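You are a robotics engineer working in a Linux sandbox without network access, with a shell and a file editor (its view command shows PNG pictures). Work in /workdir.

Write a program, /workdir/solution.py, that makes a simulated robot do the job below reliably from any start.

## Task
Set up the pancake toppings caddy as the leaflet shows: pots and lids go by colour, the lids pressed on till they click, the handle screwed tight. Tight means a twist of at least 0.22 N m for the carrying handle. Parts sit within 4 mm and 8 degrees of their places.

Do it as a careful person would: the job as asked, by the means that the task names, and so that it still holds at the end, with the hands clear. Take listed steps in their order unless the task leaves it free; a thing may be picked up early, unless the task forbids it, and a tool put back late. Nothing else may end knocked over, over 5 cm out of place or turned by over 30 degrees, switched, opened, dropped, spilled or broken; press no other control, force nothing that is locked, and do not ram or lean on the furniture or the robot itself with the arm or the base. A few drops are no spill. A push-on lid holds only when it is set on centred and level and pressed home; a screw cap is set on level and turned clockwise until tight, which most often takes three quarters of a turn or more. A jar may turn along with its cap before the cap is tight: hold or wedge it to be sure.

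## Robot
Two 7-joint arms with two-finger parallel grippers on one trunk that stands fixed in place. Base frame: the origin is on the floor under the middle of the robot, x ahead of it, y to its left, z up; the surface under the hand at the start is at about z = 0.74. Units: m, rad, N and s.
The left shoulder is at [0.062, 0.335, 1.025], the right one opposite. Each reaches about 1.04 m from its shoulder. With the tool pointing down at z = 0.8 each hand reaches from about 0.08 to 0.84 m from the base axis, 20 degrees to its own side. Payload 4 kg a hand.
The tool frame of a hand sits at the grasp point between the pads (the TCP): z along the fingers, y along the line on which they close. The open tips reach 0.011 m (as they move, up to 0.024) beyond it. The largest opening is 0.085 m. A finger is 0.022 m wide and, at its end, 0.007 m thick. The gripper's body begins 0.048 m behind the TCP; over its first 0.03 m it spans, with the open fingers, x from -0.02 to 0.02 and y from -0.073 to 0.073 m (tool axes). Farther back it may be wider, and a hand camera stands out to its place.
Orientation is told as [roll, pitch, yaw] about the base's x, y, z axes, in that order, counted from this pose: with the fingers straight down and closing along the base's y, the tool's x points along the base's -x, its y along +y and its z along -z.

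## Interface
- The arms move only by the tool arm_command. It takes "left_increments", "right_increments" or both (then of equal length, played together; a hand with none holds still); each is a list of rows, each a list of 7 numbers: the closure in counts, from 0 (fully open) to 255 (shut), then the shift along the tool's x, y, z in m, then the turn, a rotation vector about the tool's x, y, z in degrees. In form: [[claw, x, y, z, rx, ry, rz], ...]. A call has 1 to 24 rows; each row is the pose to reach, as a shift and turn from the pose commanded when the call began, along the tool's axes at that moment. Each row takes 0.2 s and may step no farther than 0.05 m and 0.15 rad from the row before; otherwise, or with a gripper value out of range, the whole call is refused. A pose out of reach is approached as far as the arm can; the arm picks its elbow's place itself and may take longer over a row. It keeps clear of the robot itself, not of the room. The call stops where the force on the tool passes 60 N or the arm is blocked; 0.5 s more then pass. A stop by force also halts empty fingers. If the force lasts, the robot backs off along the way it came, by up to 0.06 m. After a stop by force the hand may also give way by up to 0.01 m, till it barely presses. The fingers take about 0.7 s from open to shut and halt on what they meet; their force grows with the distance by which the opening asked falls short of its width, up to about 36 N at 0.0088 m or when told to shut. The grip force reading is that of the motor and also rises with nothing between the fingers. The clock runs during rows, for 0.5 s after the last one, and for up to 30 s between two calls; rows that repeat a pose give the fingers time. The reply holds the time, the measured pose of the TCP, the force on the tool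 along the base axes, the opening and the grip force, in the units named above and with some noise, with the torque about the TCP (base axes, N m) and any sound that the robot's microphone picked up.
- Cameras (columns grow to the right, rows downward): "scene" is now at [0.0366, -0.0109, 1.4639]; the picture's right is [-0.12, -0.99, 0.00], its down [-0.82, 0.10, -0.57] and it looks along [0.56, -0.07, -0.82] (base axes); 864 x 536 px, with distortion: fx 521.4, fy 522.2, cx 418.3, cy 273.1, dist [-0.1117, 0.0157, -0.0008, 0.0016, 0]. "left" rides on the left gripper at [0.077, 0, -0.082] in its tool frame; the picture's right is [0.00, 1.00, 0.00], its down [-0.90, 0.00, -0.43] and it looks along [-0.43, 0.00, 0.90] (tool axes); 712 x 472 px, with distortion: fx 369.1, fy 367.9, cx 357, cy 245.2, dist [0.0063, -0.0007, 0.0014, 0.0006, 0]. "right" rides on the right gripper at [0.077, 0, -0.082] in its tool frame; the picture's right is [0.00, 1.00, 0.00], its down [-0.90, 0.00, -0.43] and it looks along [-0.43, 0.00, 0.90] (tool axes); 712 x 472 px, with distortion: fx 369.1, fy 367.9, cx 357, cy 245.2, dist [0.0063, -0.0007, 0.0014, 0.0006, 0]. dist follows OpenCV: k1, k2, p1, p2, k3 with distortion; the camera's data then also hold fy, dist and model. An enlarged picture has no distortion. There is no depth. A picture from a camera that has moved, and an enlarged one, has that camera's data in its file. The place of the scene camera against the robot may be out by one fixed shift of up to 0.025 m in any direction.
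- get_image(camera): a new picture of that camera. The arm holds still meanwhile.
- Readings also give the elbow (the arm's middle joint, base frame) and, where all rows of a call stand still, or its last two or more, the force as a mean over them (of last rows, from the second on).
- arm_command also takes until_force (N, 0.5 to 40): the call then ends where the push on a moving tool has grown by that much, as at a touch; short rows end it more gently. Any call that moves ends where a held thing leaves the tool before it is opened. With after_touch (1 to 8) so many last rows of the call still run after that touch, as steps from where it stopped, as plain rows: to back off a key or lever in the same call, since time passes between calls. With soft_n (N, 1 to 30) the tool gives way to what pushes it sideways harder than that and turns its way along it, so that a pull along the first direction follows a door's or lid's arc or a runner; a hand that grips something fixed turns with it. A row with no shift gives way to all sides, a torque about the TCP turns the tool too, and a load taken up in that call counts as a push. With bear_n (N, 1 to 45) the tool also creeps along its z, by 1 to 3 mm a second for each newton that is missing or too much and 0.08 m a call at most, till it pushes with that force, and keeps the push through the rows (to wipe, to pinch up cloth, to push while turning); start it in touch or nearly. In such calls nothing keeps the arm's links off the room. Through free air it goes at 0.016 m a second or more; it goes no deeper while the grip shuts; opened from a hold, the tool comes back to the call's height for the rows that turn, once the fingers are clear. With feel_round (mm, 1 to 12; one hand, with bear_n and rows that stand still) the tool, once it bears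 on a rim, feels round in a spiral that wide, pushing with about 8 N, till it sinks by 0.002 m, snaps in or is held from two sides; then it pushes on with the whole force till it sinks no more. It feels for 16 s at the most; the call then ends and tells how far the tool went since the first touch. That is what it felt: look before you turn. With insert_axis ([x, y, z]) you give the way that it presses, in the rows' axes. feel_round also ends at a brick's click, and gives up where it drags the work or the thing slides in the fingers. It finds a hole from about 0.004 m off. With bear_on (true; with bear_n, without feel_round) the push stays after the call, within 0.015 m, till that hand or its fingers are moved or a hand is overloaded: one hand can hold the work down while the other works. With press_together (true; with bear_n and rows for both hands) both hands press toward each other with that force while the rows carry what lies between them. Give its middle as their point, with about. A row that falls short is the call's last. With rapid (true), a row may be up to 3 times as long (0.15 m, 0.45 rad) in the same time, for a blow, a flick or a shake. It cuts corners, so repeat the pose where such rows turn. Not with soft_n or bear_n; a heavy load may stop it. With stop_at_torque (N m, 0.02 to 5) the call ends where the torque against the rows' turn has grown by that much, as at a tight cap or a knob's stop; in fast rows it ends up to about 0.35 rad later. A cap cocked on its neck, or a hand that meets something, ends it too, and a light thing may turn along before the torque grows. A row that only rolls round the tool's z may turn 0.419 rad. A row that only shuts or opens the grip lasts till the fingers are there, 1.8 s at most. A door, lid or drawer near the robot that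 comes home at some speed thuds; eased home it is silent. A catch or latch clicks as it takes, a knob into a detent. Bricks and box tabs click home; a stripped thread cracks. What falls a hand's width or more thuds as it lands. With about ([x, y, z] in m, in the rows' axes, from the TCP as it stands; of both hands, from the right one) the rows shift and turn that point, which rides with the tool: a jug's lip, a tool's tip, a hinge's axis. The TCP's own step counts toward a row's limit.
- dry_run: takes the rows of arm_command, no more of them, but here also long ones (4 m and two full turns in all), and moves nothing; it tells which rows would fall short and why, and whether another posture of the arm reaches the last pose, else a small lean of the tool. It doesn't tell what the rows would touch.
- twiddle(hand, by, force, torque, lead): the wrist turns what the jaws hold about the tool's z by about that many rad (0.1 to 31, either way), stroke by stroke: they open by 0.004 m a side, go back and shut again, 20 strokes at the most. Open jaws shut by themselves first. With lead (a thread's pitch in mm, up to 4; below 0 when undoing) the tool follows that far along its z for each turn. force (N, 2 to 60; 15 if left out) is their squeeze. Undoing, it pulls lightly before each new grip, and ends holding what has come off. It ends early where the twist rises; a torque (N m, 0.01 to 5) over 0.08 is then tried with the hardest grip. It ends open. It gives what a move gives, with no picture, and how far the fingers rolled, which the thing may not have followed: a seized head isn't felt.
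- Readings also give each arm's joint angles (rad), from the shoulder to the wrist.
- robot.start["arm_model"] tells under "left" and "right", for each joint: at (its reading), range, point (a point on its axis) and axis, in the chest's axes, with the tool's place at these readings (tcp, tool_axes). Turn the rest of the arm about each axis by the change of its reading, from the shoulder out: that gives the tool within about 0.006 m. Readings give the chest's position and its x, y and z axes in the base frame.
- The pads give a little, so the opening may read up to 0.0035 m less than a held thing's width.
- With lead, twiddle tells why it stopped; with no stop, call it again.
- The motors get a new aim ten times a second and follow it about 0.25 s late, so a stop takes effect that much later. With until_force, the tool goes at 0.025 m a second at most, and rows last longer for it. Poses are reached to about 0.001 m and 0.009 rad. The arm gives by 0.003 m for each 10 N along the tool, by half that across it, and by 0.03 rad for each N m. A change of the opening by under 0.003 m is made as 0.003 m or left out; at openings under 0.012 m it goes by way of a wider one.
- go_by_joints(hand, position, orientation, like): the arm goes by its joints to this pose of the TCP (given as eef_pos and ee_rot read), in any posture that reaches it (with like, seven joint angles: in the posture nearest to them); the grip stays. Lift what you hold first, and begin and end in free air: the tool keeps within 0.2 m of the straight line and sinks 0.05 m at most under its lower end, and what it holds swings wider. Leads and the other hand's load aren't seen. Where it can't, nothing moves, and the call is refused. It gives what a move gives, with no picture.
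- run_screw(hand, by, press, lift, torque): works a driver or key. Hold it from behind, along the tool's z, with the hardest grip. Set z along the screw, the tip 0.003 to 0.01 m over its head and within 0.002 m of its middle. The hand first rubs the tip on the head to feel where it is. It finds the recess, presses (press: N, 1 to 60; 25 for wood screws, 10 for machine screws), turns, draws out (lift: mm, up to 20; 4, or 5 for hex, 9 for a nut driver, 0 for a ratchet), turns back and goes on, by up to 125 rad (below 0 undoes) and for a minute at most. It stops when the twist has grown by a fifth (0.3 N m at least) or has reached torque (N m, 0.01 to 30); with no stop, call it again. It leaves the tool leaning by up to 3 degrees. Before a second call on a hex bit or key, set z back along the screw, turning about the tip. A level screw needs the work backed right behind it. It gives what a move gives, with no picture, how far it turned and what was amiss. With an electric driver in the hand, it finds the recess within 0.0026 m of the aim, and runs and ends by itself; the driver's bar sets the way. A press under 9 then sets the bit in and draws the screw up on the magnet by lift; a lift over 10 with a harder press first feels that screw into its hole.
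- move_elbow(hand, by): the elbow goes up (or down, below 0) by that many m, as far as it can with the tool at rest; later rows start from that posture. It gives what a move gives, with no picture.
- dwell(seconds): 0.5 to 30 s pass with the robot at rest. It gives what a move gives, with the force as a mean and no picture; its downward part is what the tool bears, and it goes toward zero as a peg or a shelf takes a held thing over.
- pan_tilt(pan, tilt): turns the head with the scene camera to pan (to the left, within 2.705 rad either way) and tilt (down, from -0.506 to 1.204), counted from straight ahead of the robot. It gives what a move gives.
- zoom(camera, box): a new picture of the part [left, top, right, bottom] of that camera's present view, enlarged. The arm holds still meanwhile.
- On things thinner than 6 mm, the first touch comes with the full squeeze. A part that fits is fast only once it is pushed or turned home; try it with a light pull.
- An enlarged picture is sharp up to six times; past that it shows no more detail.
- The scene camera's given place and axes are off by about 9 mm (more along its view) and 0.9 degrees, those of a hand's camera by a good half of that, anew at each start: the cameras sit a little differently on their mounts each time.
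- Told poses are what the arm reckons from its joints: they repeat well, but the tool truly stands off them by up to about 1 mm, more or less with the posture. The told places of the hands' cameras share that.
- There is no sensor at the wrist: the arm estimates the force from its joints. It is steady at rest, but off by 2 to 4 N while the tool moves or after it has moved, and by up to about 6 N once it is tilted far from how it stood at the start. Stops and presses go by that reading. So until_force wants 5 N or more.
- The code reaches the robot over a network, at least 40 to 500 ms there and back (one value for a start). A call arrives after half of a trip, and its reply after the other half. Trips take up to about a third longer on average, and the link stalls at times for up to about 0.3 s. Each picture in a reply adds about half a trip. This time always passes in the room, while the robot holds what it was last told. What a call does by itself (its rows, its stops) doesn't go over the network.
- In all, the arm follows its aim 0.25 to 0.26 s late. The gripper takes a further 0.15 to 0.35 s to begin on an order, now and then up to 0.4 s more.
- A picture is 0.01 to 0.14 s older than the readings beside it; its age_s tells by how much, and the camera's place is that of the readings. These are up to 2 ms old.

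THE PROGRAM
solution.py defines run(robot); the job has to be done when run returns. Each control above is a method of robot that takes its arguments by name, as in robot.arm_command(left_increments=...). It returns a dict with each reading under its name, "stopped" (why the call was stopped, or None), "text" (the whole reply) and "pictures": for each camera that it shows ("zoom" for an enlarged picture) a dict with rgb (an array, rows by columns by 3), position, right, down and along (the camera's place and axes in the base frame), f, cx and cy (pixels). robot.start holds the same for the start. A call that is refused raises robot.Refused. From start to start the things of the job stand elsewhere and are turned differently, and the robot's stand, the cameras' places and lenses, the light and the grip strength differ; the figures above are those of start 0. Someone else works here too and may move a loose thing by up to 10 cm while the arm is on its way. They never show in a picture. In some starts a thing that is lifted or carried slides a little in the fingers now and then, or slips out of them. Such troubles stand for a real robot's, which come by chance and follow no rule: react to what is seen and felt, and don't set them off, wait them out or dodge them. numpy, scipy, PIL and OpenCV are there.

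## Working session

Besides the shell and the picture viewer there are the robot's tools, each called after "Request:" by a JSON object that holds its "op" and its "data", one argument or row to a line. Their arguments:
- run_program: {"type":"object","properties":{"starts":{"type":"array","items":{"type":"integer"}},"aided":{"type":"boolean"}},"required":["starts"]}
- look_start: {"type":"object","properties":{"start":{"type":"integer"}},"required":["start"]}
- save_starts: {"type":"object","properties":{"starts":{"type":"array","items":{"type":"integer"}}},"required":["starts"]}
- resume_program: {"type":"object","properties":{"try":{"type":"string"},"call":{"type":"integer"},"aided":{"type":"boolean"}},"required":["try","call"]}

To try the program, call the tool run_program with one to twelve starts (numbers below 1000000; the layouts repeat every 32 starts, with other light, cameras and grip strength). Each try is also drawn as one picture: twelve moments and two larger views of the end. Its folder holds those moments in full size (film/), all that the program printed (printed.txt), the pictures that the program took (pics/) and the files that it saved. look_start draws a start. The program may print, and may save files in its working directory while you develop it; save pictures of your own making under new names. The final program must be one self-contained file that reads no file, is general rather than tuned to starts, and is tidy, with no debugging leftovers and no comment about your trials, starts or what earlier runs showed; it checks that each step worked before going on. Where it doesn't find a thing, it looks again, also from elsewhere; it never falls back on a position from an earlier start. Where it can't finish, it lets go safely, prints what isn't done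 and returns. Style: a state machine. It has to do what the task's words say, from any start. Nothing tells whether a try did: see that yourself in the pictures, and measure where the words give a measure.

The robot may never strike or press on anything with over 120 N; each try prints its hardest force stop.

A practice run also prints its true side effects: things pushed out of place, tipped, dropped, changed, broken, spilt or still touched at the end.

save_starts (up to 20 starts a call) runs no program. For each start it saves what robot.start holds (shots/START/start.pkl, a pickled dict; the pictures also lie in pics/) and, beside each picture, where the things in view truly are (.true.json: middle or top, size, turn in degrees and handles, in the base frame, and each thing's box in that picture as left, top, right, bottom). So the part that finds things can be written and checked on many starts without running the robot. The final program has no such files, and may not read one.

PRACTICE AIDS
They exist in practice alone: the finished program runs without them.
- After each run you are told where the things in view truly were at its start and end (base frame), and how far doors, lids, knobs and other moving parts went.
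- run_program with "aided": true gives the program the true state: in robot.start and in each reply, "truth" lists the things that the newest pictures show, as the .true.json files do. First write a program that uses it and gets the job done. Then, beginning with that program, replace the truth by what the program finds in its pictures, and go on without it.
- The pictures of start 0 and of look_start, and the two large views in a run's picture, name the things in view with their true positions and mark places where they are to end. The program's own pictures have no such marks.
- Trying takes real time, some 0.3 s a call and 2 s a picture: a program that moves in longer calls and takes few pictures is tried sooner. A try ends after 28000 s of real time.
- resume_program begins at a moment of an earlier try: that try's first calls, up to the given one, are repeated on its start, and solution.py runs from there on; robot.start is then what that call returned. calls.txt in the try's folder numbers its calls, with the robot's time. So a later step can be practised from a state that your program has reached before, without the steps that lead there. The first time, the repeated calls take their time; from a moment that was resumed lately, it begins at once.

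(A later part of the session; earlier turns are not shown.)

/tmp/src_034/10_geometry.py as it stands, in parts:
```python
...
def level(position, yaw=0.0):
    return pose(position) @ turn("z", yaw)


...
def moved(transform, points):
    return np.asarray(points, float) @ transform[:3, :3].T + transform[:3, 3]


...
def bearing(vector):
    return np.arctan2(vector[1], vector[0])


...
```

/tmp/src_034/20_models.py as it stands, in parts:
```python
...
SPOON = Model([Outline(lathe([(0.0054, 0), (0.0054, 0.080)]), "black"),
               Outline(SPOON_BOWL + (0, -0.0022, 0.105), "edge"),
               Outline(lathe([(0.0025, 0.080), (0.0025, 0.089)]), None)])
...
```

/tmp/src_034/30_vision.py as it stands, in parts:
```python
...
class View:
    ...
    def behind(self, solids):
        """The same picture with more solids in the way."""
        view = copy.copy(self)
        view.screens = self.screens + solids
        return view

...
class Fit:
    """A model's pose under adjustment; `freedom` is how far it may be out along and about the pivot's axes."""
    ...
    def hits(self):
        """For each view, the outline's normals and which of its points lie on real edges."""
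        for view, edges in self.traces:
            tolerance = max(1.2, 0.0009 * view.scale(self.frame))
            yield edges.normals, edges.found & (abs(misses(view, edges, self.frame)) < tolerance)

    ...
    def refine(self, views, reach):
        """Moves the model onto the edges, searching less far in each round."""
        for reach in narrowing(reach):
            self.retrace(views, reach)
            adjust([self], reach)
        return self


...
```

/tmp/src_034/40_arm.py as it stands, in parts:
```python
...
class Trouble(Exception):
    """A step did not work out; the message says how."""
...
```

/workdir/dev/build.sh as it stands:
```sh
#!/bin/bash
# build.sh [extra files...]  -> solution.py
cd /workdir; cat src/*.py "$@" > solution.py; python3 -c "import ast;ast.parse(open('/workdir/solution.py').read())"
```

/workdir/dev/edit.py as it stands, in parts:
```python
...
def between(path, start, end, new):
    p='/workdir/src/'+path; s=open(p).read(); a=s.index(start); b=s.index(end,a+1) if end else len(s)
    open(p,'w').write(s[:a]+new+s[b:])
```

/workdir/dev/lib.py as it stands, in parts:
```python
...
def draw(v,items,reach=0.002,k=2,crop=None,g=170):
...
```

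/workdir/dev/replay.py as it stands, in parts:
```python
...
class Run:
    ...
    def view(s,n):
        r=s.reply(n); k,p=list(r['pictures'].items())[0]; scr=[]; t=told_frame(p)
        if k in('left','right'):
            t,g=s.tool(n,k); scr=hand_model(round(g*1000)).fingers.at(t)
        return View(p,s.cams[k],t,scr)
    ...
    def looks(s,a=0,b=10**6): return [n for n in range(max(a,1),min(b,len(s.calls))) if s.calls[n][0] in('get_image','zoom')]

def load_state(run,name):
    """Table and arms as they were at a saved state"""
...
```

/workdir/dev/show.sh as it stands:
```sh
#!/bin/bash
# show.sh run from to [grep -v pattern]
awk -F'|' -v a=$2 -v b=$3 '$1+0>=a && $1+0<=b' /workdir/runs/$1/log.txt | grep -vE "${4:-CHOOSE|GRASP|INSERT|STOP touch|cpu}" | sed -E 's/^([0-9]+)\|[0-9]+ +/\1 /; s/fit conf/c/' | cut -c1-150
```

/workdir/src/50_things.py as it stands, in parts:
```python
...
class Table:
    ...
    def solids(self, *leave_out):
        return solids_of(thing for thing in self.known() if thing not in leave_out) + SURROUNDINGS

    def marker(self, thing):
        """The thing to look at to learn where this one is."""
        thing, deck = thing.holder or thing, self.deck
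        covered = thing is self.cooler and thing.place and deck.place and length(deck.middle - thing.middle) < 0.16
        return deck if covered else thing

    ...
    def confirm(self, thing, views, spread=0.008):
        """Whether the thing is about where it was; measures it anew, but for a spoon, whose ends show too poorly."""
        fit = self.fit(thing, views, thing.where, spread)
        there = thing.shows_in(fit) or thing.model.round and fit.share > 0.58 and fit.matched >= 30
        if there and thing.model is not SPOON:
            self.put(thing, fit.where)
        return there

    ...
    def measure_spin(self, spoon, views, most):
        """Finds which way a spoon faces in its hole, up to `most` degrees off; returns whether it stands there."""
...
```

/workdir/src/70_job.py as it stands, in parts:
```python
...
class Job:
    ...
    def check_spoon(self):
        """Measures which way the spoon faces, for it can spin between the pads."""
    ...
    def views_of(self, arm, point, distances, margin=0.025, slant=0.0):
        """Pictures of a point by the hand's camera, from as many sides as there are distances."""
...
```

```bash
cd /workdir; for a in "039_start23 500 600" "039_start26 650 690" "039_start27 548 595" "039_start29 490 600" "039_start1031 710 750"; do set -- $a; echo == $1; dev/show.sh $1 $2 $3 'CHOOSE|cpu|fit conf|GRASP|INSERT|STOP touch|hold|SURVEY|cand|CARRY|RECOVER' | cut -c1-130; done
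```

```text
== 039_start23
500 fit meas deck 1.00/146 (-0.2 -0.2 -0.0)0.2d 
508 lean sank 0.0 h 3.3
508 RELEASE spoon at (0.6 -0.1 3.3)0.1d F[ 2.1 -0.2  0.6]
514 spin True -101.9 true []
514 TROUBLE it faces the wrong way
518 APPROACH spoon right cost 1.8 w11 yaw -102 lean 0 final True from (513.2 41.0 815.3) to (513.2 41.0 754.0)
529 fit meas deck 0.97/163 (-0.4 0.5 -0.0)0.1d 
536 lean sank 0.0 h -0.2
536 RELEASE spoon at (0.3 0.1 -0.2)0.4d F[ 0.3 -0.6 -0.5]
542 spin True -91.3 true []
543 APPROACH spoon left cost 2.0 w11 yaw 88 lean 0 final True from (712.5 338.9 809.3) to (508.9 -149.3 754.0)
560 fit meas deck 0.98/171 (0.3 0.1 0.0)0.0d 
568 lean sank 0.0 h 0.1
568 RELEASE spoon at (0.6 -0.0 0.1)0.2d F[ 0.9 -2.3  0.8]
574 spin False -94.4 true []
574 TROUBLE it does not stand in its hole
584 spin True -91.3 true []
584 exam spoon 0.2 (541.8 -121.4) True (510.0 -149.0 815.3) 
589 APPROACH spoon right cost 1.5 w11 yaw -91 lean 0 final True from (509.2 -149.6 815.3) to (509.2 -149.6 754.0)
== 039_start26
657 lean sank 0.0 h 0.1
657 RELEASE spoon at (-0.0 -0.8 0.1)0.4d F[ 2.6 -1.6  0.2]
663 spin False -84.0 true []
663 TROUBLE it does not stand in its hole
674 spin True -83.8 true []
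674 exam spoon 0.2 (632.6 -33.5) True (612.0 -72.5 815.2) 
680 APPROACH spoon right cost 1.5 w11 yaw -84 lean 0 final True from (611.6 -71.9 815.2) to (611.6 -71.9 754.0)
== 039_start27
553 lean sank 0.0 h -0.6
553 RELEASE spoon at (0.2 -0.3 -0.6)0.6d F[-0.4 -0.1  0.2]
560 spin True 12.3 true []
560 TROUBLE it faces the wrong way
564 APPROACH spoon left cost 1.7 w11 yaw 13 lean 0 final True from (413.4 16.0 815.2) to (413.4 16.0 754.0)
579 fit meas deck 0.99/148 (0.1 -0.4 0.0)0.0d 
587 lean sank 0.0 h -0.1
587 RELEASE spoon at (0.4 -0.5 -0.1)0.3d F[-1.6 -0.5  0.6]
594 spin True 21.5 true []
594 INSPECT spoon 
== 039_start29
496 lean sank 0.0 h 0.2
496 RELEASE spoon at (0.4 -0.1 0.2)0.0d F[0.6 1.  1.6]
503 spin True 83.4 true []
503 TROUBLE it faces the wrong way
506 APPROACH spoon left cost 1.8 w11 yaw -97 lean 0 final True from (509.5 154.7 815.2) to (509.5 154.7 754.0)
519 fit meas deck 0.98/158 (0.2 0.1 -0.0)0.0d 
523 lean sank 0.0 h -0.1
523 RELEASE spoon at (-0.3 0.1 -0.1)0.1d F[ 1.1 -0.8  0.8]
530 spin True 92.6 true []
531 APPROACH spoon left cost 1.8 w11 yaw -66 lean 0 final True from (687.1 431.1 809.3) to (598.3 -29.5 754.0)
544 fit meas deck 0.99/173 (0.3 -0.1 0.0)0.1d 
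552 lean sank 0.0 h -0.4
552 RELEASE spoon at (0.0 0.1 -0.4)0.3d F[-0.5  0.1  2.5]
559 spin True 104.4 true []
559 TROUBLE it faces the wrong way
564 APPROACH spoon right cost 1.8 w11 yaw -76 lean 0 final True from (597.5 -30.8 815.2) to (597.5 -30.8 754.0)
579 fit meas deck 0.99/152 (-0.0 0.2 -0.0)0.1d 
587 lean sank 0.1 h -0.5
587 RELEASE spoon at (0.1 -0.4 -0.5)0.4d F[ 1.6 -1.7 -0.7]
594 spin True 93.9 true []
595 APPROACH spoon left cost 1.8 w11 yaw -66 lean 0 final True from (707.3 385.5 809.3) to (519.3 -34.9 754.0)
== 039_start1031
716 lean sank 0.0 h -0.1
716 RELEASE spoon at (-0.2 0.7 -0.1)0.5d F[-1.1  0.5 -1.5]
722 spin False -153.8 true []
722 TROUBLE it does not stand in its hole
732 spin True -153.3 true []
732 exam spoon 0.2 (375.5 -137.8) True (382.3 -95.7 815.3) 
737 APPROACH spoon left cost 1.6 w11 yaw 27 lean 0 final True from (381.4 -94.7 815.3) to (381.4 -94.7 754.0)
```

```bash
cd /workdir; cat > dev/t63.py <<'EOF'
exec(open('/workdir/dev/replay.py').read())
ims=[]
for run,n,xy,yaw in (('039_start23',574,(509.2,-149.6),-91),('039_start26',663,(611.6,-71.9),-84),('039_start1031',722,(381.4,-94.7),-154)):
    R=Run(run); ls=R.looks(n-8,n+1)[-2:]; views=[R.view(k) for k in ls]
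    st=sorted(glob.glob(R.d+f'/state_{n}_recover.pkl'))
    t,arms,p=load_state(run,f'{n}_recover')
    w=level((xy[0]/1000,xy[1]/1000,0.754),np.radians(yaw))
    views=[v.behind(t.solids(p)) for v in views]
    f=Fit(SPOON,w,(0.002,0.002,0.0003,0.02,0.02,0.3)).refine(views,0.003); print(run,f.support,f.share,f.in_sight,[(h.sum(),len(h)) for _,h in f.hits()])
    for v in views:
        im=draw(v,[(SPOON.outlines,f.where)],0.001,k=3,crop=25,g=200); s=min(600/im.shape[0],320/im.shape[1]); im=cv2.resize(im,None,fx=s,fy=s)
        pad=np.zeros((600,320,3),np.uint8); pad[:im.shape[0],:im.shape[1]]=im[:600,:320]; ims.append(pad)
cv2.imwrite('/tmp/a.png',np.hstack(ims))
EOF
python3 dev/t63.py
```

```text
039_start23 0.7288135593220338 0.7288135593220338 59 [(np.int64(21), 29), (np.int64(22), 30)]
039_start26 0.6875 0.6875 64 [(np.int64(22), 32), (np.int64(22), 32)]
039_start1031 0.7 0.7 60 [(np.int64(18), 29), (np.int64(24), 31)]
```

View /tmp/a.png

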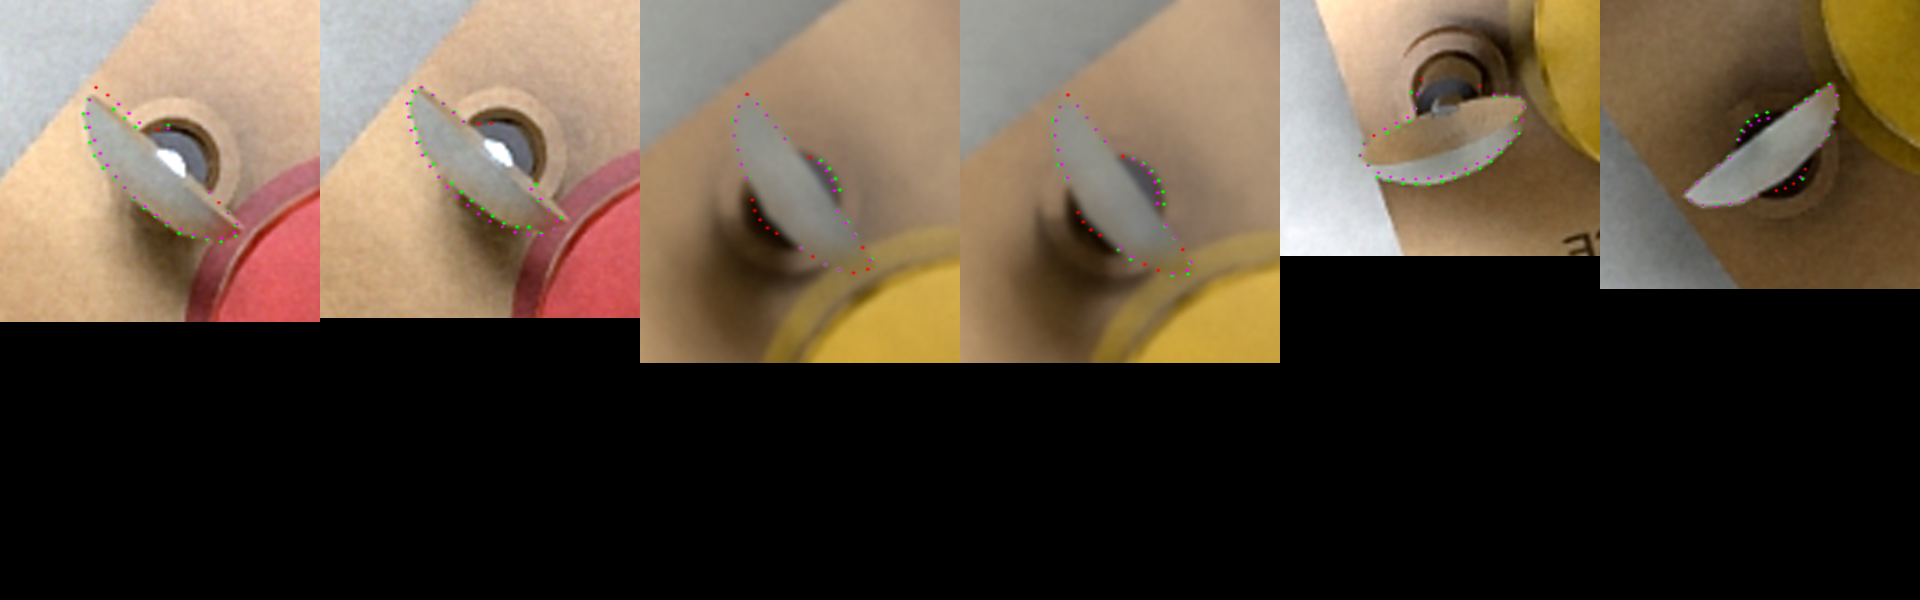

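```bash
cd /workdir; python3 - <<'EOF'
exec(open('dev/edit.py').read())
between('70_job.py','    def check_spoon(self):','        if self.plan.final and abs(bearing(','''    def check_spoon(self):
        """Measures which way the spoon faces, for it can spin between the pads; from above, in doubt from aside."""
        table, part, goal = self.table, self.part, self.plan.goal
        for distances, slant in (((0.155, 0.155), 0.0), ((0.2, 0.2, 0.2), 0.25)):
            views = self.views_of(self.plan.arm, moved(part.where, (0, 0, 0.1)), distances, slant=slant)
            table.confirm(table.marker(part), views, 0.004)
            if table.measure_spin(part, views, 180 if slant or self.troubles[part] else 60):
                break
        else:
            part.place = None
            raise Trouble("it does not stand in its hole")
''')
EOF
dev/show.sh 039_start1031 130 345 'CHOOSE|cpu|INSERT|STOP touch|hold|SURVEY|RECOVER|lid|pot|leaflet|rack' | cut -c1-140
```

```text
131 c cooler 0.81/1329 (-0.2 0.1 0.0)0.1d 
133 c deck 0.92/467 (-0.3 0.1 -0.0)0.1d 
133 GRASP deck 
140 c deck 0.91/470 (0.1 0.1 -0.0)0.0d 
140 c deck 0.91/938 (-0.0 -0.0 -0.0)0.0d 
143 arm_command STOP stopped in row 4 (left hand): the held thing left the tool; the commanded pose is now the measured one  
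143 TROUBLE left arm: stopped in row 4 (left hand): the held thing left the tool; the commanded pose is now the measured one
147 cand deck None 0.81/189@(455.9 259.0) 0.22/193@(441.8 263.2) 0.18/154@(646.0 -482.6)
153 exam deck 0.2 (455.6 259.4) True (456.2 259.0 754.5) 
157 c deck 0.91/864 (-0.2 0.1 -0.0)0.1d 
157 c cooler 0.77/320 (1.4 0.3 0.0)0.1d 
166 APPROACH deck left cost 0.6 w28 yaw -149 lean 0 final True from (456.0 259.2 754.5) to (451.9 -18.4 784.5)
170 c cooler 0.86/1142 (-1.2 -0.7 0.0)0.1d 
172 c deck 0.89/475 (-0.5 -0.7 0.0)0.0d 
172 GRASP deck 
177 c deck 0.91/469 (0.4 0.7 -0.0)0.1d 
177 c deck 0.89/946 (-0.0 -0.1 -0.0)0.0d 
180 CARRY deck held (0.9 0.0 -0.1)0.0d gap 26.7
181 arm_command STOP stopped in row 1 (left hand): the held thing left the tool; the commanded pose is now the measured one  
181 TROUBLE left arm: stopped in row 1 (left hand): the held thing left the tool; the commanded pose is now the measured one
185 cand deck None 0.81/188@(456.3 258.9) 0.22/193@(442.6 262.7) 0.17/153@(646.0 -482.5)
191 exam deck 0.2 (455.0 258.4) True (456.5 258.8 754.5) 
195 c deck 0.89/867 (-0.3 -0.0 -0.0)0.1d 
195 c cooler 0.76/319 (1.1 0.6 0.0)0.1d 
204 APPROACH deck left cost 0.7 w28 yaw 139 lean 0 final True from (456.2 258.8 754.5) to (451.9 -18.4 784.5)
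208 c cooler 0.87/1122 (-1.1 -0.4 0.0)0.1d 
210 c deck 0.99/459 (0.1 0.0 -0.0)0.0d 
210 GRASP deck 
217 c deck 0.98/482 (-0.4 0.1 -0.0)0.0d 
217 c deck 0.99/943 (0.1 -0.0 -0.0)0.0d 
220 CARRY deck held (0.4 0.0 -0.5)0.0d gap 28.1
222 fit meas cooler 0.00/0 (0.0 0.0 0.0)0.0d 
223 fit meas cooler 0.60/196 (-2.2 -1.4 -0.0)0.0d 
223 cand cooler 0.14 0.16/636@(340.6 -57.4) 0.15/648@(332.9 -8.6) 0.11/586@(350.1 -69.3)
231 lean sank 0.0 h 0.4
231 RELEASE deck at (-0.7 0.1 0.4)0.3d F[ 0.3 -0.4 -0.9]
235 APPROACH handle right cost 9.6 w36 yaw -35 lean 47 final False from (718.2 207.6 761.8) to (660.0 40.0 740.0)
245 exam handle 0.06 (718.2 207.6) True (717.2 207.7 760.9) 
248 c handle 0.82/80 (0.1 0.2 -0.0)0.2d 
248 GRASP handle 
255 c handle 0.08/101 (-2.9 -0.3 -0.0)2.5d 
255 fit is_g handle 0.08/101 (-2.9 -0.3 -0.0)2.5d 
255 TROUBLE it is no longer between the fingers
260 c deck 0.86/188 (0.0 0.1 0.0)0.1d 
264 cand handle None 0.97/37@(779.6 101.9) 0.42/36@(789.6 25.5) 0.28/32@(547.8 616.1)
272 exam handle 0.2 (761.1 76.3) True (760.0 75.3 755.9) 
278 exam handle 0.06 (760.0 75.3) True (760.4 75.4 755.9) 
283 APPROACH handle right cost 9.9 w36 yaw -124 lean 40 final False from (760.4 75.4 755.9) to (660.0 40.0 740.0)
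294 exam handle 0.06 (760.4 75.4) True (759.4 76.1 755.9) 
297 c handle 0.60/92 (0.1 0.1 -0.0)0.1d 
297 GRASP handle 
304 c handle 0.74/144 (-0.2 0.2 -0.0)0.1d 
304 c handle 0.69/236 (0.0 -0.0 -0.0)0.0d 
307 CARRY handle held (0.2 0.0 0.2)0.0d gap 35.7
308 arm_command STOP stopped in row 8 (right hand): the held thing left the tool; the commanded pose is now the measured one  
308 TROUBLE right arm: stopped in row 8 (right hand): the held thing left the tool; the commanded pose is now the measured one
313 c deck 0.90/188 (-0.0 -0.0 0.0)0.1d 
317 cand handle None 0.94/36@(778.8 142.2) 0.32/37@(744.5 102.2) 0.22/36@(552.3 613.4)
325 exam handle 0.2 (752.4 124.8) True (750.5 123.6 755.9) 
331 exam handle 0.06 (750.5 123.6) True (750.6 123.9 755.9) 
336 APPROACH handle left cost 9.8 w36 yaw 34 lean 27 final False from (750.6 123.9 755.9) to (660.0 40.0 740.0)
343 exam handle 0.06 (750.6 123.9) True (750.5 123.8 755.9) 
345 c handle 0.74/77 (1.1 0.7 -0.0)0.4d 
345 GRASP handle 
```

```bash
cd /workdir; cat dev/t47.py; python3 dev/t47.py 039_start1031 240 272
```

```text
exec(open('/workdir/dev/replay.py').read())
R=Run(sys.argv[1]); a,b=int(sys.argv[2]),int(sys.argv[3])
ims=[cv2.resize(bgr(R.view(n)),(534,354)) for n in R.looks(a,b+1)]; print(R.looks(a,b+1))
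while len(ims)%3: ims.append(ims[0]*0)
cv2.imwrite('/tmp/a.png',np.vstack([np.hstack(ims[i:i+3]) for i in range(0,len(ims),3)]))
[240, 243, 245, 248, 255, 260, 261, 262, 263, 264, 267, 270, 272]
```

View /tmp/a.png

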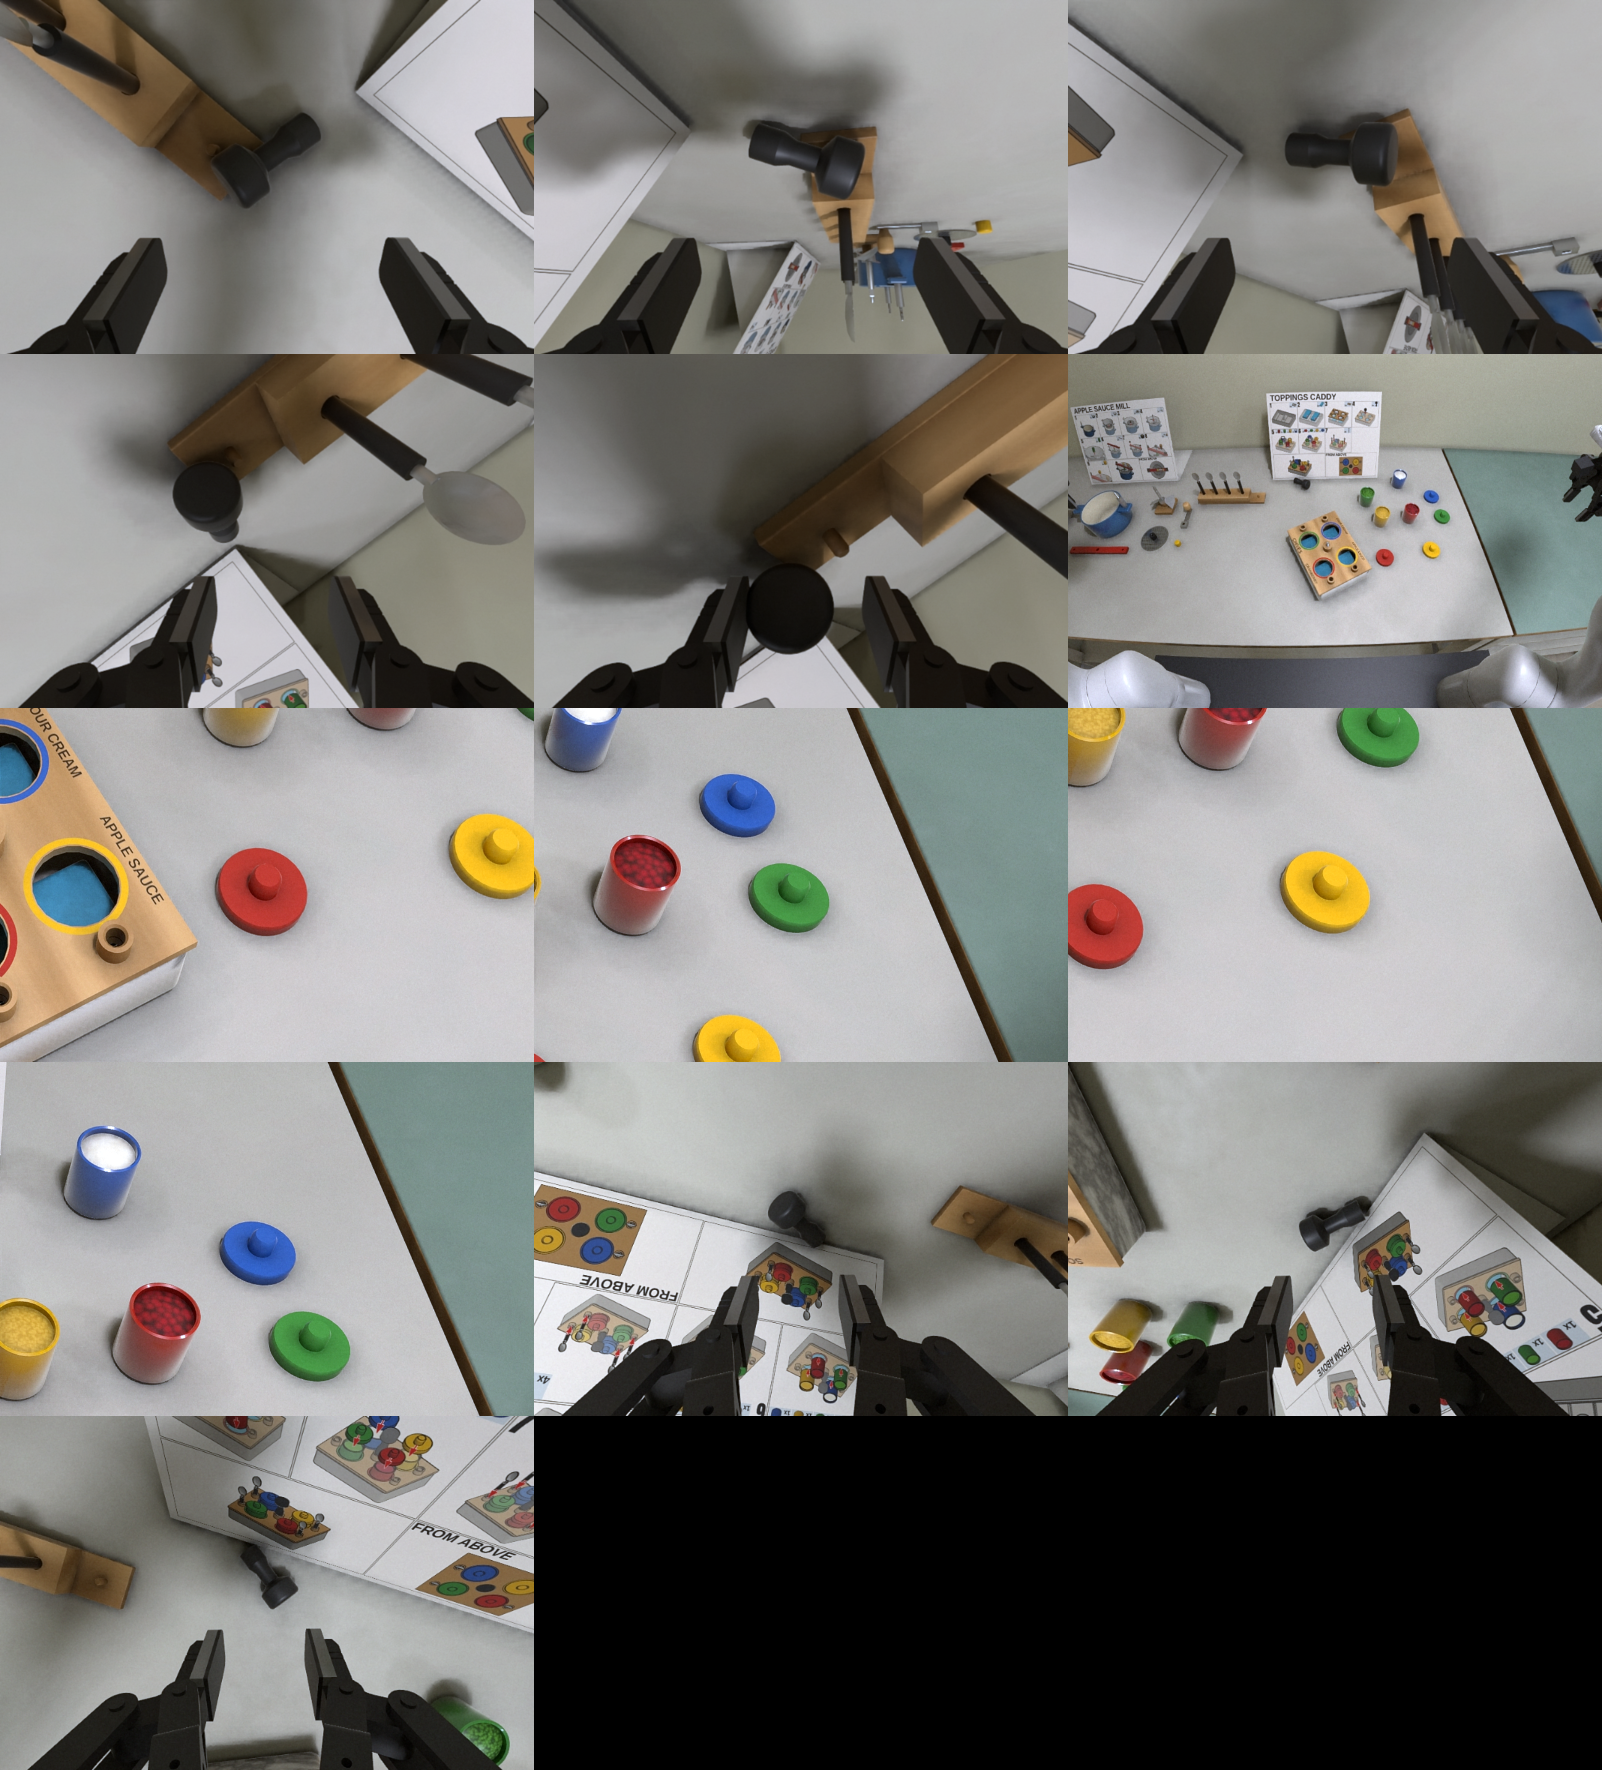

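```bash
cd /workdir; dev/build.sh dev/debug.py; cp -r src /tmp/src_040; df -h /workdir | tail -1; du -sh runs
```

```text
/dev/vda        252G   13G   69G  16% /
11G	runs
```

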